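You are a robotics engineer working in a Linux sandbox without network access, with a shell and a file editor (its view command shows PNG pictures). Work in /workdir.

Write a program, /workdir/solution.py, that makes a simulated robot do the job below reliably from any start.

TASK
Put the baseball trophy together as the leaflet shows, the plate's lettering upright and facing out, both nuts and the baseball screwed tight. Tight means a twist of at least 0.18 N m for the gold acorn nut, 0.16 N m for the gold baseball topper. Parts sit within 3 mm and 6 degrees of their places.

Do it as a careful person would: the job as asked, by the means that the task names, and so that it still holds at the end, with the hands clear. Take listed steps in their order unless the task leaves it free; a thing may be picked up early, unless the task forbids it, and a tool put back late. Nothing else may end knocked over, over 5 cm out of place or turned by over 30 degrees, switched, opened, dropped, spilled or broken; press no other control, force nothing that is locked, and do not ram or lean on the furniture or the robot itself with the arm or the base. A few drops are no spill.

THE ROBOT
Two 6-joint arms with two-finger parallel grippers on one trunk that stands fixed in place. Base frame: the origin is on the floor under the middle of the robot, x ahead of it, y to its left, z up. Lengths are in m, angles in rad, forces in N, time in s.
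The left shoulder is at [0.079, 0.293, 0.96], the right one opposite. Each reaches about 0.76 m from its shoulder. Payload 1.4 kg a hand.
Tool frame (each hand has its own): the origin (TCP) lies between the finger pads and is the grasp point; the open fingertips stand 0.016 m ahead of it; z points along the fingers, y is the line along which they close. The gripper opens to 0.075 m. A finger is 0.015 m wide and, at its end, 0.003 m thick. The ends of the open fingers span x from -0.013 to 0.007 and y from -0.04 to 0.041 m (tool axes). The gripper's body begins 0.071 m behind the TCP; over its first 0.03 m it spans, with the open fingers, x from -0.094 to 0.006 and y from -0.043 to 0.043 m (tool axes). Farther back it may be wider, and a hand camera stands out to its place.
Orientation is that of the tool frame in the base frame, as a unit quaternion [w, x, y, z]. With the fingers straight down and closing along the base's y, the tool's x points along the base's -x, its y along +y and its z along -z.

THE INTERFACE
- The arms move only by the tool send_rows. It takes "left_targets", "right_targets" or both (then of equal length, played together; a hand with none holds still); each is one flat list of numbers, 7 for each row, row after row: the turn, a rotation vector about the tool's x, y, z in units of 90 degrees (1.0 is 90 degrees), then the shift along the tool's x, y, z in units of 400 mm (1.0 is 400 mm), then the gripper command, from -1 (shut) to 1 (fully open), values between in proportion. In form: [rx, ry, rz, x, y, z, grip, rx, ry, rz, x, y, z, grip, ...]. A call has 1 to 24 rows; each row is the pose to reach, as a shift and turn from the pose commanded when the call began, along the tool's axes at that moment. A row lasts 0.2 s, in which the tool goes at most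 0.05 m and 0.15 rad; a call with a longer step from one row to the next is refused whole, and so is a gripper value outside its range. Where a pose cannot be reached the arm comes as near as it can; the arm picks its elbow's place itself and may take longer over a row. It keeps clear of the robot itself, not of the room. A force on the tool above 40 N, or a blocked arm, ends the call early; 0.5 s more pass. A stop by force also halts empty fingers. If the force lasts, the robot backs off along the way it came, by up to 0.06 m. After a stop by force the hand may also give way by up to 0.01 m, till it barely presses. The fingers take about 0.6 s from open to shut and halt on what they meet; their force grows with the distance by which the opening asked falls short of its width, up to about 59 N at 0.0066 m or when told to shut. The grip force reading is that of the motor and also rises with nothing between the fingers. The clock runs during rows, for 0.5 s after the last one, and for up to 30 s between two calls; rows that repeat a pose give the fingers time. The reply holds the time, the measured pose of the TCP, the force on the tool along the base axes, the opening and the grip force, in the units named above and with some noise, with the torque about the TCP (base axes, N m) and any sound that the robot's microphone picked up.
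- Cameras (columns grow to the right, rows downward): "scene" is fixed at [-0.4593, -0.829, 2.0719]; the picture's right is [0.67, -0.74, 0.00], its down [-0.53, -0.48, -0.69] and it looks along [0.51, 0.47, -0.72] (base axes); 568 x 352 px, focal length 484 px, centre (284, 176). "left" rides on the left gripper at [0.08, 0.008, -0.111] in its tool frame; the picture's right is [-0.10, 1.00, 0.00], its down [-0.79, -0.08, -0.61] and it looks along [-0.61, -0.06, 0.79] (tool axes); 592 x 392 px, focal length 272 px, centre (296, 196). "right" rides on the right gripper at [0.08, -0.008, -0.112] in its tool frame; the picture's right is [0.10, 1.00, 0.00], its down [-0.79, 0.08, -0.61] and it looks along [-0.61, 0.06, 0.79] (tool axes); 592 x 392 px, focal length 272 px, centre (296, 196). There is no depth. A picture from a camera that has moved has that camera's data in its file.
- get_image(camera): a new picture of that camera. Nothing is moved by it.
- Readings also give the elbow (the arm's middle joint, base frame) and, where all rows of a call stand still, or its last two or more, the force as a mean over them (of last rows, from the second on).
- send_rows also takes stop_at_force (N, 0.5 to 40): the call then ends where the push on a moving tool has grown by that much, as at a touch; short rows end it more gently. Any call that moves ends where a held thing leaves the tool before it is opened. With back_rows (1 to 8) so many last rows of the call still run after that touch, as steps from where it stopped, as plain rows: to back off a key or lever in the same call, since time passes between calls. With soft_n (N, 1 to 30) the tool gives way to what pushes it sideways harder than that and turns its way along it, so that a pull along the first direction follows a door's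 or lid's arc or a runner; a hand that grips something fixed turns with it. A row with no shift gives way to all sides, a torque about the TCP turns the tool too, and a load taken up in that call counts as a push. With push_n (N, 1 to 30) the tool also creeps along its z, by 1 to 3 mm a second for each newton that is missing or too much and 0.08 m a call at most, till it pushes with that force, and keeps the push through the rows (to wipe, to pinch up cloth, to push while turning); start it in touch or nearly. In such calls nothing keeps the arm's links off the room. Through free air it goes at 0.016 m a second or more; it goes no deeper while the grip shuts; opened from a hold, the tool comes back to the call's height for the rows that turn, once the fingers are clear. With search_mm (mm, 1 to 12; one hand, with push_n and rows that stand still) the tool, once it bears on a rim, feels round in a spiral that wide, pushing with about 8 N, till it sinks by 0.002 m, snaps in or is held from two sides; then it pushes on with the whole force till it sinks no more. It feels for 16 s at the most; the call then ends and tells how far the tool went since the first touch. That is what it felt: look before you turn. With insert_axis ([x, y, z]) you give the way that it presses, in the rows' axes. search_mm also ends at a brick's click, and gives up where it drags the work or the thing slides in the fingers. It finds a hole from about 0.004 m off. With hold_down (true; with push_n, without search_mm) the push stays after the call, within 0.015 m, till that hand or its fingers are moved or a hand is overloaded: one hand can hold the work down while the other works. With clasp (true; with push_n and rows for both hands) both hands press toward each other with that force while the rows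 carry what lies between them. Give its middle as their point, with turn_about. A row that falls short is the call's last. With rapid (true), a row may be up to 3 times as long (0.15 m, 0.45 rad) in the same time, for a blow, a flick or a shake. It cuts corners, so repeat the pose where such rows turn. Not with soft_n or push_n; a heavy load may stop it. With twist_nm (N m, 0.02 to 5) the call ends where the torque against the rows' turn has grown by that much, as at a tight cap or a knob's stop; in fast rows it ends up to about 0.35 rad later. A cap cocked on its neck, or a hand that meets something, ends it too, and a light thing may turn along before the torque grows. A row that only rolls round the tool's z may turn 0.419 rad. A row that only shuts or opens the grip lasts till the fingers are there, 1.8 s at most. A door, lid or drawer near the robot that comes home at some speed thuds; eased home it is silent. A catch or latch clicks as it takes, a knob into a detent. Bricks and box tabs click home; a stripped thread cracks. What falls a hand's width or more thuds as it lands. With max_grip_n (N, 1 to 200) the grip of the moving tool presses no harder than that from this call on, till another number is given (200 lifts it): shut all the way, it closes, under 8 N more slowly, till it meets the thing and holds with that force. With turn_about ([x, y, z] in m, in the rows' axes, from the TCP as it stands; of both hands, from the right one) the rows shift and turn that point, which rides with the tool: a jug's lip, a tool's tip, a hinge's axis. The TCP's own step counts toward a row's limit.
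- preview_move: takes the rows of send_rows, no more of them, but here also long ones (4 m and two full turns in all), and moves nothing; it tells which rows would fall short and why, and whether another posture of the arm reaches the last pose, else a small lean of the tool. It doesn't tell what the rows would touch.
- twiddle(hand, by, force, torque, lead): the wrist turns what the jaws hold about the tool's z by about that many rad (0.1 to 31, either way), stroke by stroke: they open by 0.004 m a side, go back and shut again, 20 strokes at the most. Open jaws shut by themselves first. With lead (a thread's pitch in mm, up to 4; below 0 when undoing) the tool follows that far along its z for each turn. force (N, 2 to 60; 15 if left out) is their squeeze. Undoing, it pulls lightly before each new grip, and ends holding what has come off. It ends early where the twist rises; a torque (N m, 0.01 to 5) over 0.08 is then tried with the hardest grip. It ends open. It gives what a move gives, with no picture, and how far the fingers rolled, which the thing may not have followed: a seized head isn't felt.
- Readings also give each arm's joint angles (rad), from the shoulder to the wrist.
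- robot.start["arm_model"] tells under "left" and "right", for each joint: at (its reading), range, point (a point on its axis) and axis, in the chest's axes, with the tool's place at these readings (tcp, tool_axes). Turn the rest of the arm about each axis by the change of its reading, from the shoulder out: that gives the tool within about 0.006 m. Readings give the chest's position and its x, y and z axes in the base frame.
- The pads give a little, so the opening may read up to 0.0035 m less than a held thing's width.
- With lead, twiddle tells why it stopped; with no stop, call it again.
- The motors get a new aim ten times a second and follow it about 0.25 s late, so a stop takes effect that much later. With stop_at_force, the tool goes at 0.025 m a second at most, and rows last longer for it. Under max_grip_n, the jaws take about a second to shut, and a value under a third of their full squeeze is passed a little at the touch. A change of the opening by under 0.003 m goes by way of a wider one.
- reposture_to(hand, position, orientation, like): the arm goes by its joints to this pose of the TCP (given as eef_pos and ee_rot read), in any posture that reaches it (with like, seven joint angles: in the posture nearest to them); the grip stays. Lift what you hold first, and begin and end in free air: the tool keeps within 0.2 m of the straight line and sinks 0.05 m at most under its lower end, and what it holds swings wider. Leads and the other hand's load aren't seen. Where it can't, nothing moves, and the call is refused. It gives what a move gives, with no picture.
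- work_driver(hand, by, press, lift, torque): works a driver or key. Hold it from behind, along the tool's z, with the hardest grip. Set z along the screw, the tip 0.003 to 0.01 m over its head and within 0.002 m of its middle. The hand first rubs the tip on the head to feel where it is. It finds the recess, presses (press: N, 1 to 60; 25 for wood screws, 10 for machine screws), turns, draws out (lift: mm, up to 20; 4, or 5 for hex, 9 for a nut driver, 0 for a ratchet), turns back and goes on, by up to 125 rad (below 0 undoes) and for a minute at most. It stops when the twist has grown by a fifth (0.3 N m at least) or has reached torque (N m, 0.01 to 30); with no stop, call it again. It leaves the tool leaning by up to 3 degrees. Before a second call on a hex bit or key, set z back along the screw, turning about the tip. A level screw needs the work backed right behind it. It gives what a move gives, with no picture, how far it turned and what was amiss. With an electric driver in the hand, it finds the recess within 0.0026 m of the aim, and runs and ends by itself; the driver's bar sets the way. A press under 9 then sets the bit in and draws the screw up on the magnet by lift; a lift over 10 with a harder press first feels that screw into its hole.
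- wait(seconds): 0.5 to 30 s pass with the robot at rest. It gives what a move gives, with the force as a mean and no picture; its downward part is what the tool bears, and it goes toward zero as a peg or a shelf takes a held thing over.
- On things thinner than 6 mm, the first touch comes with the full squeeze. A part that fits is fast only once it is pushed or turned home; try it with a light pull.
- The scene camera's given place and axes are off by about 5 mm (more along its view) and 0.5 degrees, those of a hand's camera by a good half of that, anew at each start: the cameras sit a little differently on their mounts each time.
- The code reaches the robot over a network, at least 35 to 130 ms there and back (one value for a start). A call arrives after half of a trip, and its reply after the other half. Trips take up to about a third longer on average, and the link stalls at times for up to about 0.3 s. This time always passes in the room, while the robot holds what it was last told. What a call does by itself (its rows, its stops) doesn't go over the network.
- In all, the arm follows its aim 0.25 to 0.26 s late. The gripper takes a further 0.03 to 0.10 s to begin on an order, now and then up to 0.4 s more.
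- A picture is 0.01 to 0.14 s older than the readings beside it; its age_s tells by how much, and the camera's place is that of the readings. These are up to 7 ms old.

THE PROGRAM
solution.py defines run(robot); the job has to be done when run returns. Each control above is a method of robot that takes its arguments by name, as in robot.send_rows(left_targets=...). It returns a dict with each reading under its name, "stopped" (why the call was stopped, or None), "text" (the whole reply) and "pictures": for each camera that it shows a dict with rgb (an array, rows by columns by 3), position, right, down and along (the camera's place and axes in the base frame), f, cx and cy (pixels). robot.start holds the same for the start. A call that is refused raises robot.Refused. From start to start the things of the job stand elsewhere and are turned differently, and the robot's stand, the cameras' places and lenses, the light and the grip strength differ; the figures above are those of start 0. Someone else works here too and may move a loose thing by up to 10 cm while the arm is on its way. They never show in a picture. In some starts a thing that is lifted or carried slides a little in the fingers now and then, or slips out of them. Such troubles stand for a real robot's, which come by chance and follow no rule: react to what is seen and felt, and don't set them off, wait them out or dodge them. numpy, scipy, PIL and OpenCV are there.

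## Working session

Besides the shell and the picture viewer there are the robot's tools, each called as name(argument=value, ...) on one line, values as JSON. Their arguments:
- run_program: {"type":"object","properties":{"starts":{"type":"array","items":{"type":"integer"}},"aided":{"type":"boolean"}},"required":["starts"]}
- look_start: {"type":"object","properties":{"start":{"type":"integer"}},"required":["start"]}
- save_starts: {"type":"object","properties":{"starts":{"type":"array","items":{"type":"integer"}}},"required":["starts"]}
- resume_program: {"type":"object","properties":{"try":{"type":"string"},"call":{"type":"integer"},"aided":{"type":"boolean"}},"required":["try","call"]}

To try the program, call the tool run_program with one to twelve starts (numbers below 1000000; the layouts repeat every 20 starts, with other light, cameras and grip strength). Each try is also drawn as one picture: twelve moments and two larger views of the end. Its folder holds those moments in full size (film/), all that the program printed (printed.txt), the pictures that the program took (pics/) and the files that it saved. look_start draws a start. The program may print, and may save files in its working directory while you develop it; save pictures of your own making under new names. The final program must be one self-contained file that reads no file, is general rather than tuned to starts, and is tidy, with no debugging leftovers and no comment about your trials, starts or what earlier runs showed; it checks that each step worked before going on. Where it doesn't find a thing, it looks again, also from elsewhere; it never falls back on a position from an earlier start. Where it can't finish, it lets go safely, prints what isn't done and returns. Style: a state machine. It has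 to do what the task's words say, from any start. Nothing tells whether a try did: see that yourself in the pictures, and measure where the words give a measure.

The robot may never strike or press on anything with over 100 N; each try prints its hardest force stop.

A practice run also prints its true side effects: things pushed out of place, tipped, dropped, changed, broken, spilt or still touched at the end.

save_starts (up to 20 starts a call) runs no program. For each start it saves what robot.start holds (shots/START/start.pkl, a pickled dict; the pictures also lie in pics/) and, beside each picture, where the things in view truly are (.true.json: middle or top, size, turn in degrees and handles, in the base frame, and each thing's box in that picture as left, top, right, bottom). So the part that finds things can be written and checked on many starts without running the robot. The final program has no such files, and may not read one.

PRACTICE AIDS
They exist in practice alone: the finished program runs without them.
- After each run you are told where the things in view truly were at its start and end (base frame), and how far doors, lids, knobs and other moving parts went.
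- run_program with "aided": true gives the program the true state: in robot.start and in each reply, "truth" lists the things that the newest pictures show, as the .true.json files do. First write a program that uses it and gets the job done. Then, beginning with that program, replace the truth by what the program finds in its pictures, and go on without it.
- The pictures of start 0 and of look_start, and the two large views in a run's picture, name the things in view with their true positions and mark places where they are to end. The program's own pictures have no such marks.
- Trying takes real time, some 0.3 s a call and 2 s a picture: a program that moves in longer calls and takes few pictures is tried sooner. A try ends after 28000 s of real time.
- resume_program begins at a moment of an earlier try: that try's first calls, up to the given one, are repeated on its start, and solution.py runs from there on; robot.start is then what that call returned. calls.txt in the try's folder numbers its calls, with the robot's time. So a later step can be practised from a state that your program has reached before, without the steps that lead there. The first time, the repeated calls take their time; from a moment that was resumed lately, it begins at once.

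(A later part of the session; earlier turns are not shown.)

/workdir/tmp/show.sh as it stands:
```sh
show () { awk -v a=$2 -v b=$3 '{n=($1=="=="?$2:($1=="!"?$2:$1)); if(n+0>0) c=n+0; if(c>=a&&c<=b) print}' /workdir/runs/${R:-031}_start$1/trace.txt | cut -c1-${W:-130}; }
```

```bash
cd /workdir/tmp; source show.sh; W=150 R=042 show 73 243 256; echo; grep "fetch nut" ../runs/042_start7[37]/trace.txt ../runs/042_start97/trace.txt | cut -c15-; W=150 R=042 show 77 391 396; W=120 R=042 show 61 728 750
```

```text
243 look r ba0.93 bl0.61 pl1.00 ri1.00 nu0.95 to1.00 sl1.00 
   over ring [ 0.5  0.1 -0. ] lean 0.1
== 243 choose
== 243 fetch ring right [0.55 0.13] tilt 40 ferry [ 0.4 -0.5]
244 follow r err [ -3.9  -0.7 -11.5] [-0.8  0.7 -0.1] trim [0 0 0 0 0 0] F [5. 4. 0.]
245 look r ri0.82 to0.72 co1.00 nu0.95 
246 follow r err [-2.5 -0.4  0.5] [-0.1  0.2 -0.2] trim [0 0 0 0 0 0] F [2. 1. 1.]
247 look r ri0.87 to0.72 co1.00 nu0.74 
250 settle r err [-0.5 -4.2 -3.9] [-0.5  0.4 -0. ] trim [  3 -11  19 -11   0   1] F [-5. -4.  1.]
251 follow r err [1.8 3.7 8.4] [ 0.5 -0.8  0.2] trim [  3 -11  19 -11   0   1] F [ 0. -1.  2.]
  ! 252 send_rows stopped in row 3 (right hand): the held thing left the tool; the commanded pose is now the measured one {}
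Trouble: the right arm was held up
== 253 recover
254 grip gap 19.9 0.2
255 follow r err [-1.5 -0.6 -5. ] [-0.4  0.5  0.1] trim [0 0 0 0 0 0] F [-0. -1. -1.]
== 255 search
256 look r ri0.00 to0.72 co1.00 nu0.33 

art73/trace.txt:== 418 fetch nut right [0.51 0.07] tilt 33 ferry [ 0.44 -0.34]
art73/trace.txt:== 435 fetch nut right [ 0.44 -0.34] tilt 0 mount [ 0.42 -0.1 ]
art73/trace.txt:== 536 fetch nut right [ 0.65 -0.32] tilt 33 ferry [ 0.46 -0.36]
art73/trace.txt:== 553 fetch nut right [ 0.46 -0.36] tilt 0 mount [ 0.41 -0.22]
art77/trace.txt:== 391 fetch nut right [0.49 0.06] tilt 0 mount [ 0.41 -0.2 ]
art77/trace.txt:== 396 fetch nut right [0.5  0.06] tilt 25 ferry [ 0.42 -0.44]
art77/trace.txt:== 415 fetch nut right [ 0.42 -0.43] tilt 0 mount [ 0.41 -0.2 ]
art77/trace.txt:== 517 fetch nut right [ 0.55 -0.72] tilt 40 ferry [ 0.38 -0.54]
art77/trace.txt:== 537 fetch nut right [ 0.38 -0.54] tilt 0 mount [ 0.41 -0.32]
art97/trace.txt:== 372 fetch nut right [0.49 0.06] tilt 25 ferry [ 0.44 -0.44]
art97/trace.txt:== 391 fetch nut right [ 0.44 -0.44] tilt 0 mount [ 0.41 -0.2 ]
art97/trace.txt:== 496 fetch nut right [ 0.55 -0.72] tilt 40 ferry [ 0.38 -0.54]
art97/trace.txt:== 501 fetch nut right [ 0.55 -0.72] tilt 40 ferry [ 0.4  -0.52]
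art97/trace.txt:== 519 fetch nut right [ 0.4  -0.52] tilt 0 mount [ 0.41 -0.32]
391 look r ba0.86 bl0.98 pl0.94 ri1.00 ri0.96 sl1.00 nu0.97 
   over slab [-0.8  0.4 -1.1] lean 1.0
== 391 choose
== 391 fetch nut right [0.49 0.06] tilt 0 mount [ 0.41 -0.2 ]
393 follow r err [0.5 1.4 1.3] [ 0.6 -0.2  0.2] trim [0 0 0 0 0 0] F [-5. -5.  1.]
394 look r ba0.80 bl0.77 nu0.90 
Trouble: the right arm cannot reach that far
== 394 recover
395 grip gap 69.8 0.0
== 395 search
396 look r bl0.60 nu0.88 
== 396 choose
== 396 fetch nut right [0.5  0.06] tilt 25 ferry [ 0.42 -0.44]
728 look r ba0.79 bl0.70 to0.60 sl0.90 nu0.78 
729 grip gap 52.4 53.0
   over topper [-0.1  0.9 -0.7] lean 0.6
  ! 730 send_rows stopped in row 13 (right hand): the torque grew by the amount asked; the commanded pose is now the mea
732 follow r err [-1.3  0.3 -0.2] [-0.1  0.3  0.9] trim [0 0 0 0 0 0] F [-2. -1. -0.]
   swing 0.82 M 0.21
733 follow r err [-1.7  0.2 -0.4] [-0.1  0.4  1.4] trim [0 0 0 0 0 0] F [-6. -2. -0.]
   swing 0.78 M 0.26
734 follow r err [-1.7  0.3 -0.3] [-0.2  0.5  1.3] trim [0 0 0 0 0 0] F [-6. -1.  0.]
   swing 0.74 M 0.31
735 follow r err [-1.7  0.3 -0.3] [-0.4  0.7  1.7] trim [0 0 0 0 0 0] F [-5. -1.  0.]
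   swing 0.70 M 0.25
736 follow r err [-1.8  0.4 -0.3] [-0.4  0.5  1.7] trim [0 0 0 0 0 0] F [-3. -0. -1.]
   swing 0.66 M 0.34
737 follow r err [-2.6  0.2 -0.3] [-0.4  0.8  1.7] trim [0 0 0 0 0 0] F [-6. -1. -0.]
   swing 0.62 M 0.33
738 follow r err [-2.8  0.3 -0.3] [-0.6  0.6  2.1] trim [0 0 0 0 0 0] F [-4. -0.  0.]
   swing 0.58 M 0.33
739 follow r err [-2.7  0.4 -0.3] [-0.5  0.7  2.2] trim [0 0 0 0 0 0] F [-3.  0.  1.]
   swing 0.54 M 0.45
741 grip gap 75.0 0.2
742 follow r err [-1.3  1.2 -0.4] [0.1 0.  0.2] trim [0 0 0 0 0 0] F [-6. -2. -2.]
743 look r ba0.53 to0.78 nu0.96 sl0.92 nu0.70 
   over topper [-0.2  1.  -0.3] lean 0.7
== 743 choose
== 743 inspect
744 look r ba0.52 to0.79 nu0.96 sl0.93 nu0.72 
   over plate [ 0.1 -0.8 -1. ] lean 1.1
   over ring [ 0.2 -0.1  0.2] lean 0.3
   over ring [ 1.  -0.1  0.7] lean 0.9
   over column [-0.5  0.8 -0.3] lean 0.2
   over column [-0.1 -0.1 -0.9] lean 0.5
   over slab [-0.8 -0.5 -0.4] lean 1.4
   over nut [ 0.   1.  -0.3] lean 0.3
   over nut [0.5 0.2 0.9] lean 1.3
   over topper [-0.2  1.  -0.3] lean 0.7
745 follow r err [-1.   0.9 -1.4] [-0.5  0.5  0.3] trim [0 0 0 0 0 0] F [-0. -0.  2.]
746 look r ba0.83 bl0.75 co0.94 to0.82 co0.93 nu0.94 sl0.97 ri0.75 
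   over plate [ 0.1 -0.8 -1. ] lean 1.1
   over ring [ 0.2 -0.1  0.2] lean 0.3
   over ring [ 1.  -0.1  0.7] lean 0.9
   over column [-0.5  0.8 -0.3] lean 0.2
   over column [-0.2 -0.1 -0.9] lean 0.5
747 follow r err [-0.9 -0.8 -2.2] [-0.   0.1  0.3] trim [0 0 0 0 0 0] F [-2. -2. -1.]
748 look r ba0.88 pl0.58 co0.72 to0.80 nu0.72 sl0.90 nu1.00 ri0.96 
   over plate [ 0.1 -0.8 -1. ] lean 1.1
   over ring [ 0.2 -0.1  0.2] lean 0.3
750 follow r err [ 0.4 -0.9  0.1] [ 0.1 -0.2 -0.3] trim [0 0 0 0 0 0] F [ 3. -2.  2.]
The trophy is together.
```

```bash
cd /workdir; ls; ls src tmp bak | head -120; wc -l src/*.py
```

```text
__pycache__
bak
dev
pics
runs
shots
solution.py
src
start0
tmp
bak:
built_031.py
src_0
src_1
src_2
src_3
src_4
src_5
src_6

src:
__pycache__
a_geometry.py
b_shapes.py
c_view.py
d_world.py
e_arm.py
f_plan.py
g_sight.py
h_grasp.py
i_skills.py
j_job.py

tmp:
a.png
b.png
build.py
built.py
c.png
chart.py
crop.py
dry.py
e1.py
e2.py
e3.py
e4.py
e5.py
ed.py
fake.py
fing.py
fing2.py
fing3.py
fing4.py
full.sh
held.py
ld.py
m_scene_0.png
m_scene_1.png
mont.py
mv.py
o1.txt
o2.txt
ov
ovz.py
pics.py
poses.pkl
replay.py
res.sh
sh.pkl
sh.py
show.sh
snap.py
snaps
sum.sh
sv.py
t1.py
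t10.py
t11.py
t12.py
t13.py
t14.py
t15.py
t16.py
t17.py
t18.py
t19.py
t2.py
t20.py
t21.py
t22.py
t23.py
t24.py
t25.py
t26.py
t27.py
t28.py
t29.py
t3.py
t30.py
t31.py
t32.py
t33.py
t34.py
t35.py
t36.py
t40.py
t41.py
t42.py
t43.py
t5.py
t6.py
t7.py
t8.py
t9.py
tr.sh
  171 src/a_geometry.py
  111 src/b_shapes.py
  251 src/c_view.py
  187 src/d_world.py
  124 src/e_arm.py
   85 src/f_plan.py
  179 src/g_sight.py
  293 src/h_grasp.py
  252 src/i_skills.py
  308 src/j_job.py
 1961 total
```

```bash
cd /workdir; cat tmp/build.py; cat tmp/full.sh; cat tmp/sum.sh
```

```text
import glob,re,sys,ast,builtins
parts=[re.sub(r'\Afrom \w+ import \*\n','',open(f).read()).strip('\n') for f in sorted(glob.glob('/workdir/src/[a-z]_*.py'))]
s='\n\n\n'.join(parts)+'\n'
s=s.replace("        view.edges, view.things = edges, things\n","")
tree=ast.parse(s); known=set(dir(builtins))
for n in ast.walk(tree):
    if isinstance(n,(ast.FunctionDef,ast.ClassDef)): known.add(n.name)
    elif isinstance(n,ast.arg): known.add(n.arg)
    elif isinstance(n,ast.Name) and isinstance(n.ctx,ast.Store): known.add(n.id)
    elif isinstance(n,ast.alias): known.add(n.asname or n.name)
    elif isinstance(n,ast.ExceptHandler): known.add(n.name)
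print('undefined',{n.id for n in ast.walk(tree) if isinstance(n,ast.Name) and n.id not in known})
print('unused',[n.name for n in ast.walk(tree) if isinstance(n,ast.FunctionDef) and len(re.findall(r'\b'+n.name+r'\b',s))<2 and n.name not in('run','__init__')])
print(len(s.splitlines()),'lines; longest',max(map(len,s.splitlines())))
open(sys.argv[1] if sys.argv[1:] else '/workdir/tmp/built.py','w').write(s)
#!/bin/bash
cat > /workdir/solution.py <<F
import sys; sys.path.insert(0,'/workdir/dev')
from tracing import *
def body(bot):
    drive(bot,Job(bot))
run=wrap_run(body)
F
#!/bin/bash
# sum.sh RUNPREFIX : the states and troubles of each try, in short
for r in /workdir/runs/$1*; do
  echo -n "$(basename $r): "
  awk '/^== /{ if($3=="fetch"){ printf "%s%s%s ", ($(NF-2)=="mount"||$(NF-3)=="mount"?toupper(substr($4,1,2)):substr($4,1,2)), substr($5,1,1), "" } else if($3=="search"||$3=="stow"||$3=="give_up"){printf "<%s@%s> ", $3,$2}; n=$2 } /^Trouble/{printf "\n    !!%s:%s\n    ", n, substr($0,9)} /^Not |^Traceback|Error/{print}' $r/trace.txt; echo
done
```

```bash
cd /workdir; python tmp/build.py; cat src/a_geometry.py src/b_shapes.py
```

```text
undefined set()
unused []
1969 lines; longest 142
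"""Puts the baseball trophy together.

A Kalman filter fits the outlines of the parts to the pictures of the hand
cameras.  It tracks where the parts are, how a part sits in the fingers and how
far the arms truly are from their readings.  A state machine (class Job) draws
the base near enough to be worked on from straight above, and then mounts the
parts in the leaflet's order.  Shapes are given in mm, all else in m and rad.
"""
import copy
import itertools
from collections import Counter, namedtuple
from contextlib import suppress

import cv2
import numpy as np
from scipy.spatial import ConvexHull, cKDTree
from scipy.spatial.transform import Rotation

MM = 0.001
DEG = np.pi / 180
TOP = 0.72  # height given to the table top; the filter shifts the arms to suit
CHANCE = np.random.default_rng(0)


class Trouble(Exception):
    """A step did not work as planned."""


class Resisted(Trouble):
    """A turn was stopped by the torque against it."""


# ---------------------------------------------------------------- geometry

def rot(vector):
    return cv2.Rodrigues(np.asarray(vector, float))[0]


def rotvec(matrix):
    return Rotation.from_matrix(matrix[:3, :3]).as_rotvec()


def frame(place=(0, 0, 0), axes=None):
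    pose = np.eye(4)
    pose[:3, 3] = place
    if axes is not None:
        pose[:3, :3] = axes
    return pose


def spin(angle):
    return frame(axes=rot([0, 0, angle]))


def inv(pose):
    return frame(-pose[:3, 3] @ pose[:3, :3], pose[:3, :3].T)


def apply(pose, points):
    return np.asarray(points) @ pose[:3, :3].T + pose[:3, 3]


def nudged(pose, change):
    """The pose shifted and turned about its own origin, in its parent's axes."""
    return frame(pose[:3, 3] + change[:3], rot(change[3:]) @ pose[:3, :3])


def between(a, b):
    """The change that nudges pose a to pose b."""
    return np.r_[b[:3, 3] - a[:3, 3], rotvec(b[:3, :3] @ a[:3, :3].T)]


def raised(pose, height):
    return frame((0, 0, height)) @ pose


def heading(pose):
    return np.arctan2(pose[1, 0], pose[0, 0])


def lean(pose):
    return np.arccos(np.clip(pose[2, 2], -1, 1))


def wrap(angle):
    return (angle + np.pi) % (2 * np.pi) - np.pi


def norm(vector):
    return np.linalg.norm(vector, axis=-1)


def twist_of(axes, origin):
    """Maps a shift and a turn about origin, in these axes, to a world twist."""
    return np.block([[axes, np.cross(origin, axes.T).T], [np.zeros((3, 3)), axes]])


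def pointing(yaw, tilt=0.0, roll=0.0):
    """A tool that points down, leans by tilt toward yaw and is rolled."""
    return frame(axes=rot([0, 0, yaw]) @ rot([0, -tilt, 0]) @ rot([0, 0, roll]) @ np.diag([-1.0, 1, -1]))


class Chain:
    """The kinematics of one arm as its motors read them."""

    JOINTS = [0, 1, 3, 4, 5, 6]

    def __init__(self, start, side):
        model = start['arm_model'][side]
        chest = frame(start['chest position'], np.array(start['chest axes']).T)
        self.at, self.range, points, axes = (
            np.array(model[key])[self.JOINTS] for key in ('at', 'range', 'point', 'axis'))
        self.points = apply(chest, points)
        self.axes = axes / norm(axes)[:, None] @ chest[:3, :3].T
        self.home = frame(apply(chest, model['tcp']),
                          Rotation.from_matrix(chest[:3, :3] @ np.array(model['tool_axes']).T).as_matrix())
        self.shoulder = self.points[0, :2]
        wrist = self.points[5] + self.axes[5] * ((self.points[4] - self.points[5]) @ self.axes[5])
        self.wrist = apply(inv(self.home), wrist)
        self.bearing = np.arctan2(-self.axes[1, 0], self.axes[1, 1])
        flat = [self.in_plane(p - self.points[0], self.bearing) for p in (*self.points[1:4], wrist)]
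        self.root, self.links = flat[0], np.diff(flat)
        self.wrist_at = self.wrist_angles(self.home, self.bearing)
        fingers = self.home[:3, 2]
        self.senses = np.sign([self.axes[0, 2], 1, 1, 1,
                               self.axes[1] @ np.cross(self.axes[4], fingers), self.axes[5] @ fingers])

    @staticmethod
    def in_plane(vector, bearing):
        return complex(vector[0] * np.cos(bearing) + vector[1] * np.sin(bearing), vector[2])

    @staticmethod
    def wrist_angles(pose, bearing):
        axes = rot([0, 0, -bearing]) @ pose[:3, :3]
        x, y, z = axes[:, 2]
        return np.array([np.arctan2(-x, -z), np.arccos(np.clip(-y, -1, 1)), np.arctan2(axes[1, 0], axes[1, 1])])

    def forward(self, q, twists=None):
        pose = np.eye(4)
        for i, (axis, point) in enumerate(zip(self.axes, self.points)):
            if twists is not None:
                along = pose[:3, :3] @ axis
                twists[:, i] = np.r_[np.cross(apply(pose, point), along), along]
            turn = rot(axis * (q[i] - self.at[i]))
            pose = pose @ frame(point - turn @ point, turn)
        return pose @ self.home

    def twists(self, q):
        twists = np.zeros((6, 6))
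        self.forward(q, twists)
        return twists

    def inverse(self, pose):
        """The joint angles for a pose, elbow up, or None where it is too far."""
        wrist = apply(pose, self.wrist) - self.points[0]
        bearing = np.arctan2(wrist[1], wrist[0])
        pitch, swing, roll = wrap(self.wrist_angles(pose, bearing) - self.wrist_at)
        upper, fore, last = self.links
        span = self.in_plane(wrist, bearing) - last * np.exp(-1j * pitch) - self.root
        cosine = (abs(upper) ** 2 + abs(span) ** 2 - abs(fore) ** 2) / (2 * abs(upper) * abs(span))
        if abs(cosine) >= 1:
            return None
        elbow = span / abs(span) * abs(upper) * np.exp(1j * np.arccos(cosine))
        first, second = -np.angle(elbow / upper), -np.angle((span - elbow) / fore)
        q = self.at + self.senses * [bearing - self.bearing, first, second - first, pitch - second, swing, roll]
        middle = self.range.mean(1)
        return middle + wrap(q - middle)

    def margin(self, q):
        """How far the joints are from their stops, in rad."""
        return -1.0 if q is None else min((q - self.range[:, 0]).min(), (self.range[:, 1] - q).min())
from a_geometry import *
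# ------------------------------------------------------------------ shapes

TABLE, GOLD, RED, STONE, DARK, WOOD, STEEL, BLACK, GLEAM = range(9)  # gleam is gold in front of the dark holder


class Piece:
    """A convex piece of one colour; traced tells if its outline is measured."""

    def __init__(self, corners, colour, traced=True, coarse=None):
        self.corners, self.colour, self.traced = np.array(corners, float) * MM, colour, traced
        hull = ConvexHull(self.corners if coarse is None else np.array(coarse) * MM)
        self.planes = np.unique(np.round(hull.equations, 6), axis=0)
        self.middle = (self.corners.min(0) + self.corners.max(0)) / 2
        self.radius = norm(self.corners - self.middle).max()
        self.faces = hull.points[hull.simplices]

    def skin(self):
        """Points spread over the surface."""
        steps = int(self.radius / 0.0025) + 2
        weights = [(a, b, steps - a - b) for a in range(steps + 1) for b in range(steps + 1 - a)]
        points = (np.array(weights) / steps @ self.faces).reshape(-1, 3)
        return points[np.unique(np.round(points / 0.005), axis=0, return_index=True)[1]]


def box(xs, ys, zs, colour, traced=True):
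    return Piece(list(itertools.product(xs, ys, zs)), colour, traced)


def lathe(profile, colour, at=(0, 0), traced=True):
    def corners(count):
        return [(at[0] + r * np.cos(a), at[1] + r * np.sin(a), z)
                for r, z in profile for a in np.arange(count) * 2 * np.pi / count]
    return Piece(corners(48), colour, traced, corners(16))


def both(half):
    return -half, half


def finger(side):
    tip = [(x, y, 14.5) for x in (6.1, -4.7) for y in (0, 2.7)]
    knee = [(6.1, 0, -10.2), (6.1, 7.1, -10.2), (-28.1, 0, -10.2), (-28.1, 2.7, -10.2)]
    root = [(x, y, -54) for x in (7, -72) for y in (0, 25)]
    palm = [(x, y, z) for x in (7, -95) for y in (0, 25) for z in (-48, -64)]
    return [Piece([(x, side * y, z) for x, y, z in corners], BLACK, traced)
            for corners, traced in ((tip + knee, True), (knee + root, False), (palm, False))]


SHAPES = {
    'base': [box(both(95), both(42), (0, 24), STONE), box(both(41), (-38.3, -22.3), (24, 34), DARK)]
    + [lathe([(3, 24), (3, 149.5), (2, 150.5)], STEEL, (x, 9.5)) for x in both(62)],
    'block': [box(both(45), both(22), (0, 12.7), WOOD)],
    'plate': [box(both(35), both(1.5), (39.5, 40), GOLD), box((-35, -34.5), both(1.5), (0, 40), GOLD),
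              box((34.5, 35), both(1.5), (0, 40), GOLD), box(both(34.5), both(1.5), (0, 39.5), BLACK, traced=False)],
    'ring': [lathe([(21, 0), (21, 7.5), (16.5, 15.6)], GOLD)],
    'column': [lathe([(14.8, 0), (14.8, 85)], RED)],
    'slab': [box(both(85), both(26), (0, 12), STONE), lathe([(3, 12), (3, 26)], STEEL, traced=False)],
    'nut': [lathe([(13.2, 0), (13.2, 16), (9, 21)], GOLD), lathe([(9, 21), (9.5, 26), (0.5, 40.5)], GOLD)],
    'topper': [lathe([(19.6, 0), (19.6, 9.6), (7.4, 24)], GOLD), lathe([(7.4, 24), (7.4, 36)], GOLD, traced=False),
               lathe([(27 * np.sin(a), 59.7 - 27 * np.cos(a)) for a in np.linspace(0.2, 3.05, 15)], GOLD)],
    'left finger': finger(1),
    'right finger': finger(-1),
    'palm': [box((-95, 7), both(45), (-88, -62), BLACK, False), box((-95, -14), both(30), (-200, -88), BLACK, False)],
    'camera': [box((70, 108), both(24), (-140, -102), BLACK, False), box((0, 75), both(14), (-128, -115), BLACK, False)],
    'wrist': [box((-100, 0), both(30), both(30), BLACK, False)],
}
ROUND = ('ring', 'column', 'nut', 'topper')
THREADS = {'nut': 6 * MM, 'topper': 4 * MM}  # how far each runs down its thread, by a millimetre a turn
COUNTS = {'base': 1, 'block': 1, 'slab': 1, 'column': 2, 'topper': 1, 'ring': 2, 'nut': 2}

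# Where each kind is held: the place on it, how far ahead of the TCP, and its width there.
Hold = namedtuple('Hold', 'place depth width')
HOLDS = {
    'base': Hold((0, -30.3, 30.3), 11, 16),
    'plate': Hold((0, 0, 29), 9, 3),
    'ring': Hold((0, 0, 5.5), 11.5, 42),
    'column': Hold((0, 0, 58), 3, 30),
    'slab': Hold((0, 0, 17.5), 11, 6),
    'nut': Hold((0, 0, 9.5), 10, 26),
    'topper': Hold((0, 0, 59.7), 0, 54),
    'rake': Hold((-73, 0, 7.5), 11, 52),  # the slab, held by its end
}


class Thing:
    """Something with a shape and a pose in its parent (None, an arm or a thing)."""

    def __init__(self, kind, pose=None, parent=None):
        self.kind, self.pieces, self.local, self.parent = kind, SHAPES[kind], pose, parent
        self.slot, self.doubted, self.hold = None, False, kind

    def pose(self):
        return self.local if self.parent is None else self.parent.pose() @ self.local

    def place(self):
        return self.pose()[:3, 3]

    def change(self, delta):
        self.local = nudged(self.local, delta)

    def twists(self, size):
        """How the world pose moves with each state of the filter."""
        twists = np.zeros((6, size)) if self.parent is None else self.parent.twists(size)
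        if self.slot is not None:
            axes = np.eye(3) if self.parent is None else self.parent.pose()[:3, :3]
            own = twist_of(axes, self.place())
            if self.kind in ROUND:
                own[:, 3:] -= np.outer(own[:, 3:] @ self.local[:3, 2], self.local[:3, 2])
            twists[:, self.slot] = own
        return twists
```

```bash
cd /workdir; cat src/c_view.py src/d_world.py
```

```text
from b_shapes import *
# ---------------------------------------------------------------- pictures

# Hues as log(red / green) and log(blue / green), less those of the table.
HUES = np.array([[0, 0], [0.42, -1.1], [1.7, 0.1], [0.17, 0.1], [0.17, 0.1], [0.3, -0.17]] + [[0.17, 0.1]] * 3)
TINTS = np.exp(np.insert(HUES, 1, 0, axis=1))
TINTS /= norm(TINTS)[:, None]

# How well a kind of thing in a pose covers a patch of colour, and if enough of it is in plain view.
Match = namedtuple('Match', 'score plain kind pose yaw')


def ramp(value, low, high):
    return np.clip((value - low) / (high - low), 0, 1)


def rows_of(table, chosen):
    return {key: column[chosen] for key, column in table.items()}


class View:
    """One picture, with a map for each colour and the pose of its camera."""

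    def __init__(self, picture):
        self.pose, self.focal = np.eye(4), picture['f']
        self.centre = np.array([picture['cx'], picture['cy']]) - 0.5
        image = picture['rgb'].astype(np.float32)
        self.size = np.array(image.shape[1::-1])
        logs = np.log(cv2.GaussianBlur(image, (0, 0), 0.8) + 6)
        a, b, light = logs[..., 0] - logs[..., 1], logs[..., 2] - logs[..., 1], logs[..., 1]
        table = (a + b < -0.12) & (a < 0) & (b > -0.45) & (light > 3.7)
        if table.sum() < 500:
            raise Trouble('the camera does not see the table')
        for _ in range(3):
            a0, b0 = np.median(a[table]), np.median(b[table])
            table = (np.hypot(a - a0, b - b0) < 0.06) & (light > 3.7)
        self.image = (image / np.exp([a0, 0, b0])).astype(np.float32)
        a, b, light = a - a0, b - b0, np.exp(light - np.median(light[table]))
        red = ramp(a, 0.55, 0.8) * ramp(b, -0.55, -0.35)
        gold = ramp(-b, 0.25, 0.5) * (1 - red)
        wood = ramp(a, 0.15, 0.25) * ramp(-b, 0, 0.08) * (1 - gold) * (1 - red)
        green = (1 - ramp(0.85 * a + 0.5 * b, 0.06, 0.13)) * (1 - gold) * ramp(light, 0.15, 0.3)
        grey = np.clip(1 - red - gold - wood - green, 0, 1)
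        dark = (1 - ramp(light, 0.45, 0.65)) * (1 - red) * (1 - gold)
        self.maps = np.stack([green, gold, red, grey * ramp(light, 0.25, 0.45), dark, wood, grey, dark, gold])
        # What may lie just inside and just outside the outline of a piece of each colour.
        self.inner, lit = self.maps.copy(), ramp(light, 0.15, 0.3)
        self.inner[RED] = np.maximum(red, ramp(a, 0.2, 0.35) * ramp(b, -0.25, -0.12))
        self.inner[[STONE, STEEL]] *= 1 - ramp(a, 0.33, 0.43)
        self.beside = np.stack([1 - green, (1 - gold) * lit, (1 - self.inner[RED]) * lit, green,
                                1 - dark, green, green, 1 - dark, dark])
        # Grey things can be told only where the table is behind them.
        solid = cv2.morphologyEx(table.astype(np.uint8), cv2.MORPH_OPEN, np.ones((7, 7)))
        if solid.any():
            cv2.fillConvexPoly(solid, cv2.convexHull(cv2.findNonZero(solid)), 1)
        self.over_table = solid > 0

    def project(self, points):
        seen = apply(inv(self.pose), points)
        depth = seen[..., 2]
        return self.focal * seen[..., :2] / np.maximum(depth, 1e-3)[..., None] + self.centre, depth

    def rays(self, pixels):
        return np.c_[(pixels - self.centre) / self.focal, np.ones(len(pixels))] @ self.pose[:3, :3].T

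    def ground(self, pixel, height):
        ray = self.rays(np.array([pixel]))[0]
        return self.pose[:3, 3] + ray * (height - self.pose[2, 3]) / min(ray[2], -1e-3)

    def within(self, pixels, border=3):
        return ((pixels > border) & (pixels < self.size - 1 - border)).all(-1)

    def cells(self, pixels):
        return tuple(np.moveaxis(np.clip(np.rint(pixels), 0, self.size - 1).astype(int), -1, 0)[::-1])

    def read(self, maps, colour, pixels):
        return maps[(colour, *self.cells(pixels))]

    def cast(self, things, pixels):
        """The depth, the number and the colour of the piece that each pixel shows."""
        rays = self.rays(pixels)
        depth, number, colour = np.full(len(rays), np.inf), np.full(len(rays), -1), np.full(len(rays), TABLE)
        lengths = (rays * rays).sum(1)
        for i, thing in enumerate(things):
            back = inv(thing.pose())
            eye, local = apply(back, self.pose[:3, 3]), rays @ back[:3, :3].T
            for j, piece in enumerate(thing.pieces):
                way = piece.middle - eye
                near = np.flatnonzero(way @ way - (local @ way) ** 2 / lengths < piece.radius ** 2)
                slope = local[near] @ piece.planes[:, :3].T + 1e-12
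                steps = -(piece.planes[:, :3] @ eye + piece.planes[:, 3]) / slope
                enter = np.where(slope < 0, steps, -np.inf).max(1)
                hit = (enter < np.where(slope > 0, steps, np.inf).min(1)) & (enter > 0) & (enter < depth[near])
                depth[near[hit]], number[near[hit]], colour[near[hit]] = enter[hit], 10 * i + j, piece.colour
        return depth, number, colour

    def contour(self, piece, pose):
        """Points along a piece's outline: pixels, normals, depths and places on the piece."""
        pixels, depth = self.project(apply(pose, piece.corners))
        if depth.min() < 0.03:
            return np.zeros((0, 8))
        a = cv2.convexHull(pixels.astype(np.float32), returnPoints=False)[:, 0]
        b = np.roll(a, -1)
        sides = pixels[b] - pixels[a]
        lengths = norm(sides) + 1e-9
        ends = np.r_[0, np.cumsum(lengths)]
        spacing = min(3, ends[-1] / 24)
        along = np.arange(spacing / 2, ends[-1], spacing)
        k = np.searchsorted(ends, along) - 1
        a, b, share = a[k], b[k], ((along - ends[k]) / lengths[k])[:, None]
        pixels = pixels[a] + share * sides[k]
        share = share * depth[a, None] / (share * depth[a, None] + (1 - share) * depth[b, None])
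        places = np.c_[depth, piece.corners]
        return np.c_[pixels, sides[k, ::-1] * [1, -1] / lengths[k, None], places[a] + share * (places[b] - places[a])]

    def outline(self, things):
        """The stretches of outline that should show against another colour."""
        found = [np.zeros((0, 10))]
        for i, thing in enumerate(things):
            pose = thing.pose()
            for j, piece in enumerate(thing.pieces):
                if piece.traced:
                    points = self.contour(piece, pose)
                    found.append(np.c_[points, np.tile([10 * i + j, piece.colour], (len(points), 1))])
        found = np.vstack(found)
        found = found[self.within(found[:, :2])]
        edges = dict(pixel=found[:, :2], normal=found[:, 2:4], depth=found[:, 4], point=found[:, 5:8],
                     number=found[:, 8].astype(int), thing=found[:, 8].astype(int) // 10, colour=found[:, 9].astype(int))
        u, n, inside = edges['pixel'], edges['normal'], edges['colour']
        t = n[:, ::-1] * [-1, 1]
        probes = np.vstack([u - 0.7 * n, u - 2 * n + t, u + n, u + 2.5 * n + t, u + 2.5 * n - t])
        depth, number, colour = (column.reshape(5, -1) for column in self.cast(things, probes))
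        clear = (number[0] == edges['number']) & (colour[1] == inside) & (depth[3] > edges['depth'] - 0.01)
        clear &= (colour[2] != inside) & (colour[2] == colour[3]) & (colour[3] == colour[4]) & (colour[2] < BLACK)
        clear &= (colour[2] == TABLE) & self.over_table[self.cells(u + 4 * n)] | ~np.isin(inside, (STONE, STEEL, WOOD))
        edges['colour'] = inside = np.where((inside == GOLD) & (colour[2] == DARK), GLEAM, inside)
        # Nothing can be told against the floor or in deep shadow, and from close by a rod's thread frays its outline.
        clear &= (inside != STEEL) | (edges['depth'] > 0.09)
        clear &= self.read(self.inner, inside, u + 4 * n) + self.read(self.beside, inside, u + 4 * n) > 0.5
        return rows_of(edges, clear & ((colour[2] != DARK) | (inside == GLEAM)))

    def agreement(self, edges, pixels, inward=1.5, outward=2.5):
        """How well an outline, with its points at these pixels, parts its colour from another."""
        n, colour = edges['normal'], edges['colour']
        return (self.read(self.inner, colour, pixels - inward * n) * self.read(self.beside, colour, pixels + outward * n)).mean(-1)

    def best_shift(self, edges, reach, step=1):
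        """The shift in pixels at which an outline agrees most with the picture."""
        edges = rows_of(edges, slice(None, None, len(edges['pixel']) // 150 + 1))
        grid = np.arange(-int(reach / step), int(reach / step) + 1) * step
        shifts = np.stack(np.meshgrid(grid, grid), -1).reshape(-1, 1, 2)
        score = self.agreement(edges, edges['pixel'] + shifts)
        best = (score - 0.03 * norm(shifts[:, 0]) / reach).argmax()
        return shifts[best, 0], score[best]

    def measure(self, edges, reach, shift=0):
        """Finds each edge point along its normal, to a fraction of a pixel."""
        steps = np.arange(-reach - 3, reach + 3.01, 0.5)
        u, n, colour = edges['pixel'] + shift, edges['normal'], edges['colour']
        if not len(u):
            return dict(edges, found=u)
        lines = u[:, None] + steps[:, None] * n[:, None]
        t = (n[:, ::-1] * [-1, 1])[:, None]
        profile = sum(cv2.remap(self.image, (lines + k * t).astype(np.float32), None, cv2.INTER_LINEAR,
                                borderMode=cv2.BORDER_REPLICATE) for k in (-1, 0, 1)) / 3
        inner, outer = (self.read(maps, colour[:, None], lines) for maps in (self.inner, self.beside))
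        likely = np.maximum(inner[:, :-12], inner[:, 2:-10]) * np.maximum(outer[:, 12:], outer[:, 10:-2])
        # The edge is where the background's share rises most, however the piece is shaded.
        tint, behind = TINTS[colour], np.where(np.isin(colour, (GOLD, RED))[:, None], TINTS[STONE], TINTS[TABLE])
        mix = behind - (behind * tint).sum(1)[:, None] * tint
        mix[np.isin(colour, (DARK, BLACK))], mix[colour == GLEAM] = 1, (-1, -0.7, 0.5)
        signal = (profile * (mix / norm(mix)[:, None])[:, None]).sum(2)
        slope = np.lib.stride_tricks.sliding_window_view(signal, 9, axis=1) @ [-.3, -.7, -1, -.7, 0, .7, 1, .7, .3]
        slope, rows = slope[:, 2:-2], np.arange(len(u))
        k = (slope * (likely + 0.05))[:, 1:-1].argmax(1) + 1
        for _ in range(2):
            k = k + (slope[rows, k + 1] > slope[rows, k]) - (slope[rows, k - 1] > slope[rows, k]) * 1
            k = np.clip(k, 1, slope.shape[1] - 2)
        before, peak, after = slope[rows, k - 1], slope[rows, k], slope[rows, k + 1]
        offset = steps[6 + k] + 0.25 * (after - before) / np.maximum(2 * peak - before - after, 1e-6)
        good = (peak >= np.maximum(before, after)) & (likely[rows, k] > 0.4) & (peak > 6)
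        return rows_of(dict(edges, found=u + offset[:, None] * n), good)

    def mask(self, pieces, pose, mask=None):
        mask = np.zeros(self.size[::-1], np.uint8) if mask is None else mask
        for piece in pieces:
            pixels, depth = self.project(apply(pose, piece.corners[apply(inv(self.pose) @ pose, piece.corners)[:, 2] > 0.005]))
            if len(depth) > 2:
                cv2.fillConvexPoly(mask, cv2.convexHull(np.rint(pixels * 8).astype(np.int32)), 1, shift=3)
        return mask

    def cover(self, things):
        """The pixels that these things take up, with a small border."""
        mask = np.zeros(self.size[::-1], np.uint8)
        for thing in things:
            self.mask(thing.pieces, thing.pose(), mask)
        return cv2.dilate(mask, np.ones((5, 5))) > 0

    def blobs(self, colour, free, known):
        """The patches of one colour that lie on the table and are not accounted for."""
        patches = ((self.maps[STEEL if colour == STONE else colour] > 0.5) & free).astype(np.uint8)
        patches = cv2.morphologyEx(patches, cv2.MORPH_CLOSE, np.ones((3, 3)))
        patches = cv2.morphologyEx(patches, cv2.MORPH_OPEN, np.ones((7, 7) if colour == STONE else (3, 3)))
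        count, labels, stats, _ = cv2.connectedComponentsWithStats(patches)
        for label in np.flatnonzero(stats[1:, cv2.CC_STAT_AREA] > 50) + 1:
            blob = (labels == label).astype(np.uint8)
            rim = (cv2.dilate(blob, np.ones((11, 11))) > cv2.dilate(blob, np.ones((5, 5)))) & ~known
            if rim.any() and self.maps[TABLE][rim].mean() > (0.65 if colour == STONE else 0.55):
                yield blob

    def match(self, blob, free, kind, rest):
        """The pose in which a kind of thing, resting so, covers a blob best."""
        pieces = [piece for piece in SHAPES[kind] if piece.colour != STEEL]
        height = TOP + apply(rest, pieces[0].middle)[2]
        free = free.astype(np.uint8)

        def middle(mask):
            moments = cv2.moments(mask, True)
            return self.ground(np.array([moments['m10'], moments['m01']]) / max(moments['m00'], 1), height)

        def attempt(yaw):
            pose = frame((*target[:2], TOP)) @ spin(yaw) @ rest
            for _ in range(2):
                pose = frame(np.clip(target - middle(self.mask(pieces, pose) & free), -0.05, 0.05)) @ pose
            whole = self.mask(pieces, pose)
            shared, shown = cv2.countNonZero(whole & blob), cv2.countNonZero(whole & free)
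            plain = shown > 0.6 * whole.sum() and self.within(self.project(apply(pose, pieces[0].corners))[0], -3).all()
            return Match(shared / (shown + cv2.countNonZero(blob) - shared), plain, kind, pose, yaw)

        target = middle(blob)
        if not (0.15 < target[0] < 1 and abs(target[1]) < 0.9 and norm(target - self.pose[:3, 3]) < 0.8):
            return Match(0, False, kind, None, 0)
        if kind in ROUND and abs(rest[2, 2]) > 0.99:
            return attempt(0)
        best = max(map(attempt, np.arange(0, 360, 20) * DEG), key=lambda one: one.score)
        for step in np.array([10, 5, 2.5]) * DEG:
            best = max([best, attempt(best.yaw - step), attempt(best.yaw + step)], key=lambda one: one.score)
        return best

    def share(self, colour, piece, pose):
        """How much of a piece's place in the picture has a colour."""
        inside = self.mask([piece], pose) > 0
        return self.maps[colour][inside].mean() if inside.any() else 0.0

    def presence(self, thing, things):
        """How much of what should show of a thing has its colour."""
        pixels = np.argwhere(self.mask(thing.pieces, thing.pose()))[:, ::-1]
        pixels = pixels[::len(pixels) // 400 + 1]
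        _, number, colour = self.cast(things, pixels)
        own = (number // 10 == things.index(thing)) & (colour == thing.pieces[0].colour)
        return self.read(self.inner, colour[own], pixels[own]).mean() if own.sum() > 30 else 0.0
from c_view import *
# --------------------------------------------------------------- the filter

SLACK = np.array([3.2, 0.8, 0.3, 0.3, 1.0, 0.8]) * MM  # play between motor and link
WOBBLE = np.array([1 * MM] * 3 + [0.2 * DEG] * 3)  # what the arm model leaves over
STANDING = np.array([0.03, 0.03, 0.1 * MM, 0.05 * DEG, 0.05 * DEG, 0.3])


class ArmModel:
    """Where a hand and its camera truly are, given the motors' angles."""

    DOUBT = np.r_[[0.04] * 6, [0.012] * 3, [0.015] * 3, WOBBLE, [0.003] * 3, [0.005] * 3, [0.3] * 9]

    def __init__(self, start, side):
        self.side, self.chain = side, Chain(start, side)
        self.q, self.sense, self.gap = self.chain.at.copy(), np.zeros(6), start[side + '_finger_gap']
        self.given_mount = inv(self.chain.home) @ self.camera_as_read(start['pictures'][side])
        self.mount, self.stand = self.given_mount, frame(self.chain.points[0])
        self.offsets, self.wobble, self.blur = np.zeros(6), np.zeros(6), np.zeros(9)
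        self.q_seen, self.slot = self.q, None

    @staticmethod
    def camera_as_read(picture):
        axes = np.c_[picture['right'], picture['down'], picture['along']]
        return frame(picture['position'], Rotation.from_matrix(axes).as_matrix())

    def pose(self, q=None):
        link = self.q - SLACK * self.sense if q is None else q
        return nudged(self.stand @ frame(-self.chain.points[0]) @ self.chain.forward(link + self.offsets), self.wobble)

    def solve(self, pose):
        """The joint angles that truly bring the tool to a pose, or None."""
        q = self.chain.inverse(frame(self.chain.points[0]) @ inv(self.stand) @ nudged(pose, -self.wobble))
        return None if q is None else q - self.offsets

    def change(self, delta):
        self.offsets = self.offsets + delta[:6]
        self.stand = nudged(self.stand, delta[6:12])
        self.wobble = self.wobble + delta[12:18]
        self.mount = nudged(self.mount, delta[18:24])
        self.blur = self.blur + delta[24:]

    def twists(self, size, camera=False):
        twists, pose = np.zeros((6, size)), self.pose()
        own = [self.chain.twists(self.q + self.offsets), twist_of(np.eye(3), self.stand[:3, 3]),
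               twist_of(np.eye(3), pose[:3, 3]), camera * twist_of(pose[:3, :3], (pose @ self.mount)[:3, 3])]
        twists[:, self.slot[:24]] = np.hstack(own)
        return twists

    def hand(self):
        return [Thing('left finger', frame((0, self.gap / 2, 0)), self),
                Thing('right finger', frame((0, -self.gap / 2, 0)), self), Thing('palm', np.eye(4), self)]


class World:
    """A Kalman filter over the errors of the arms and the poses of the things."""

    def __init__(self, arms):
        self.arms, self.things, self.members, self.cov = arms, [], [], np.zeros((0, 0))
        for arm in arms:
            self.enrol(arm, arm.DOUBT)

    def enrol(self, member, doubt):
        member.slot = len(self.cov) + np.arange(len(doubt))
        self.cov = np.pad(self.cov, (0, len(doubt)))
        self.members.append(member)
        self.loosen(member.slot, doubt)

    def loosen(self, slot, doubt):
        self.cov[slot, slot] += np.square(doubt)

    def doubt(self, member):
        return np.sqrt(self.cov[member.slot, member.slot])

    def jostle(self, thing, shift, turn, sag=0.0):
        """Allows for a held thing having shifted and turned between the fingers, and slid down by sag."""
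        askew = turn / 6 if thing.kind in ('plate', 'base') else turn
        lever = np.linalg.inv(twist_of(np.eye(3), thing.local[:3, 3])) * [shift, shift / 3, shift, askew, turn, askew]
        lever = np.c_[lever, np.r_[thing.parent.pose()[2, :3] * sag, 0, 0, 0]]
        self.cov[np.ix_(thing.slot, thing.slot)] += lever @ lever.T

    def put(self, thing, pose, parent, doubt):
        """Starts a thing afresh at a pose in the world, carried by parent."""
        thing.parent, thing.doubted = parent, False
        thing.local = pose if parent is None else inv(parent.pose()) @ pose
        if thing.slot is None:
            self.enrol(thing, np.zeros(6))
        if thing not in self.things:
            self.things.append(thing)
        self.cov[thing.slot] = self.cov[:, thing.slot] = 0
        self.loosen(thing.slot, doubt)

    def age(self, arm):
        """Forgets as much of the arm's wobble as it has moved since its last picture."""
        keep, slot = 0.97 * np.exp(-(norm(arm.q - arm.q_seen) / 0.6) ** 2), arm.slot[12:18]
        arm.wobble, arm.q_seen = arm.wobble * keep, arm.q
        self.cov[slot] *= keep
        self.cov[:, slot] *= keep
        self.loosen(slot, WOBBLE * np.sqrt(1 - keep ** 2))

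    def linearise(self, arm, view, things, edges):
        """How far each edge point moves along its normal with each state."""
        size = len(self.cov)
        camera, jacobian = arm.twists(size, True), np.zeros((len(edges['pixel']), size))
        for i in np.unique(edges['thing']):
            own = edges['thing'] == i
            points, n = apply(things[i].pose(), edges['point'][own]), edges['normal'][own]
            seen = apply(inv(view.pose), points)
            pull = np.c_[n, -(n * seen[:, :2]).sum(1) / seen[:, 2]] * view.focal / seen[:, 2:] @ view.pose[:3, :3].T
            jacobian[own] = np.c_[pull, np.cross(points, pull)] @ (things[i].twists(size) - camera)
        jacobian[np.arange(len(jacobian)), arm.slot[24:][edges['colour']]] = 1
        return jacobian

    def spread(self, arm, view, things, edges):
        jacobian = self.linearise(arm, view, things, edges)
        return np.sqrt(((jacobian @ self.cov) * jacobian).sum(1))

    def solve(self, arm, view, things, edges, moved, scatter):
        """One robust step of the update; moved sums up the steps so far."""
        jacobian = self.linearise(arm, view, things, edges)
        miss = ((edges['pixel'] - edges['found']) * edges['normal']).sum(1) + arm.blur[edges['colour']]
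        # Neighbouring points err alike, so a long outline counts for less per point.
        trust = 1 / (0.4 + np.bincount(edges['number'])[edges['number']] / 100)
        # So do the pictures of a held part, which all show it from one side.
        trust *= np.array([0.3 if thing.parent is arm and thing.kind in ROUND else 1 for thing in things])[edges['thing']]
        step = np.zeros(len(moved))
        for widen in (6, 3, 1.5, 1, 1):
            weight = trust / (1 + ((miss + jacobian @ step) / (scatter * widen)) ** 2) / max(1, scatter) ** 2
            gain = np.eye(len(moved)) + self.cov @ (jacobian.T * weight @ jacobian)
            step = -np.linalg.solve(gain, self.cov @ (jacobian.T @ (weight * miss)) + moved)
        self.shift(step)
        moved += step
        view.pose = arm.pose() @ arm.mount
        edges['miss'] = miss + jacobian @ step
        return gain

    def shift(self, step):
        for member in self.members:
            member.change(step[member.slot])

    def rough_fit(self, arm, view, things, moved):
        """Brings a camera that is still far off within a few pixels."""
        edges = view.outline(things)
        edges = rows_of(edges, np.array([things[i].parent is not arm for i in edges['thing']], bool))
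        if len(edges['pixel']) < 30:
            return False
        reach = min(48, 3 * np.percentile(self.spread(arm, view, things, edges), 20))
        if reach < 7:
            return True
        tries = []
        for roll in np.linspace(-1, 1, 9) * reach / 400:
            turned = (edges['pixel'] - view.centre) @ rot([0, 0, roll])[:2, :2] + view.centre
            shift, score = view.best_shift(dict(edges, pixel=turned), reach, 2 + (reach > 20))
            tries.append((score, turned + shift))
        score, edges['found'] = max(tries, key=lambda one: one[0])
        if score > 0.25:
            self.solve(arm, view, things, edges, moved, 4)
        return score > 0.25

    def fit(self, arm, view, things, fitted, rough=False):
        """Fits the things to a picture; returns the share of each outline that was found."""
        view.pose, moved = arm.pose() @ arm.mount, np.zeros(len(self.cov))
        if rough and not self.rough_fit(arm, view, things, moved):
            return {}
        for reach in (5, 4, 3, 2, 2):
            edges = view.outline(things)
            shifts, keep = np.zeros_like(edges['pixel']), np.zeros(len(edges['pixel']), bool)
            expected = np.bincount(edges['thing'], minlength=len(things))
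            spread = self.spread(arm, view, things, edges)
            for i in np.flatnonzero(expected >= 10):
                own = edges['thing'] == i
                search = np.clip(3 * spread[own].max(), 5, 16) if reach > 3 else 1
                shifts[own], score = view.best_shift(rows_of(edges, own), search)
                keep[own] = score > 0.3 and things[i] in fitted
            edges = view.measure(rows_of(edges, keep), reach, shifts[keep] * (reach > 3))
            if len(edges['pixel']) < 10:
                self.shift(-moved)
                view.pose, found = arm.pose() @ arm.mount, np.zeros(len(things))
                break
            gain = self.solve(arm, view, things, edges, moved, 1.5 if reach > 3 else 0.6)
        else:
            self.cov = np.linalg.solve(gain, self.cov)
            self.cov = (self.cov + self.cov.T) / 2
            close = abs(edges['miss']) < np.maximum(1, 0.7 * MM * view.focal / edges['depth'])
            found = np.bincount(edges['thing'][close], minlength=len(things))
        view.edges, view.things = edges, things
        return {thing: found[i] / expected[i] for i, thing in enumerate(things) if expected[i] >= 20 and thing in fitted}
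```

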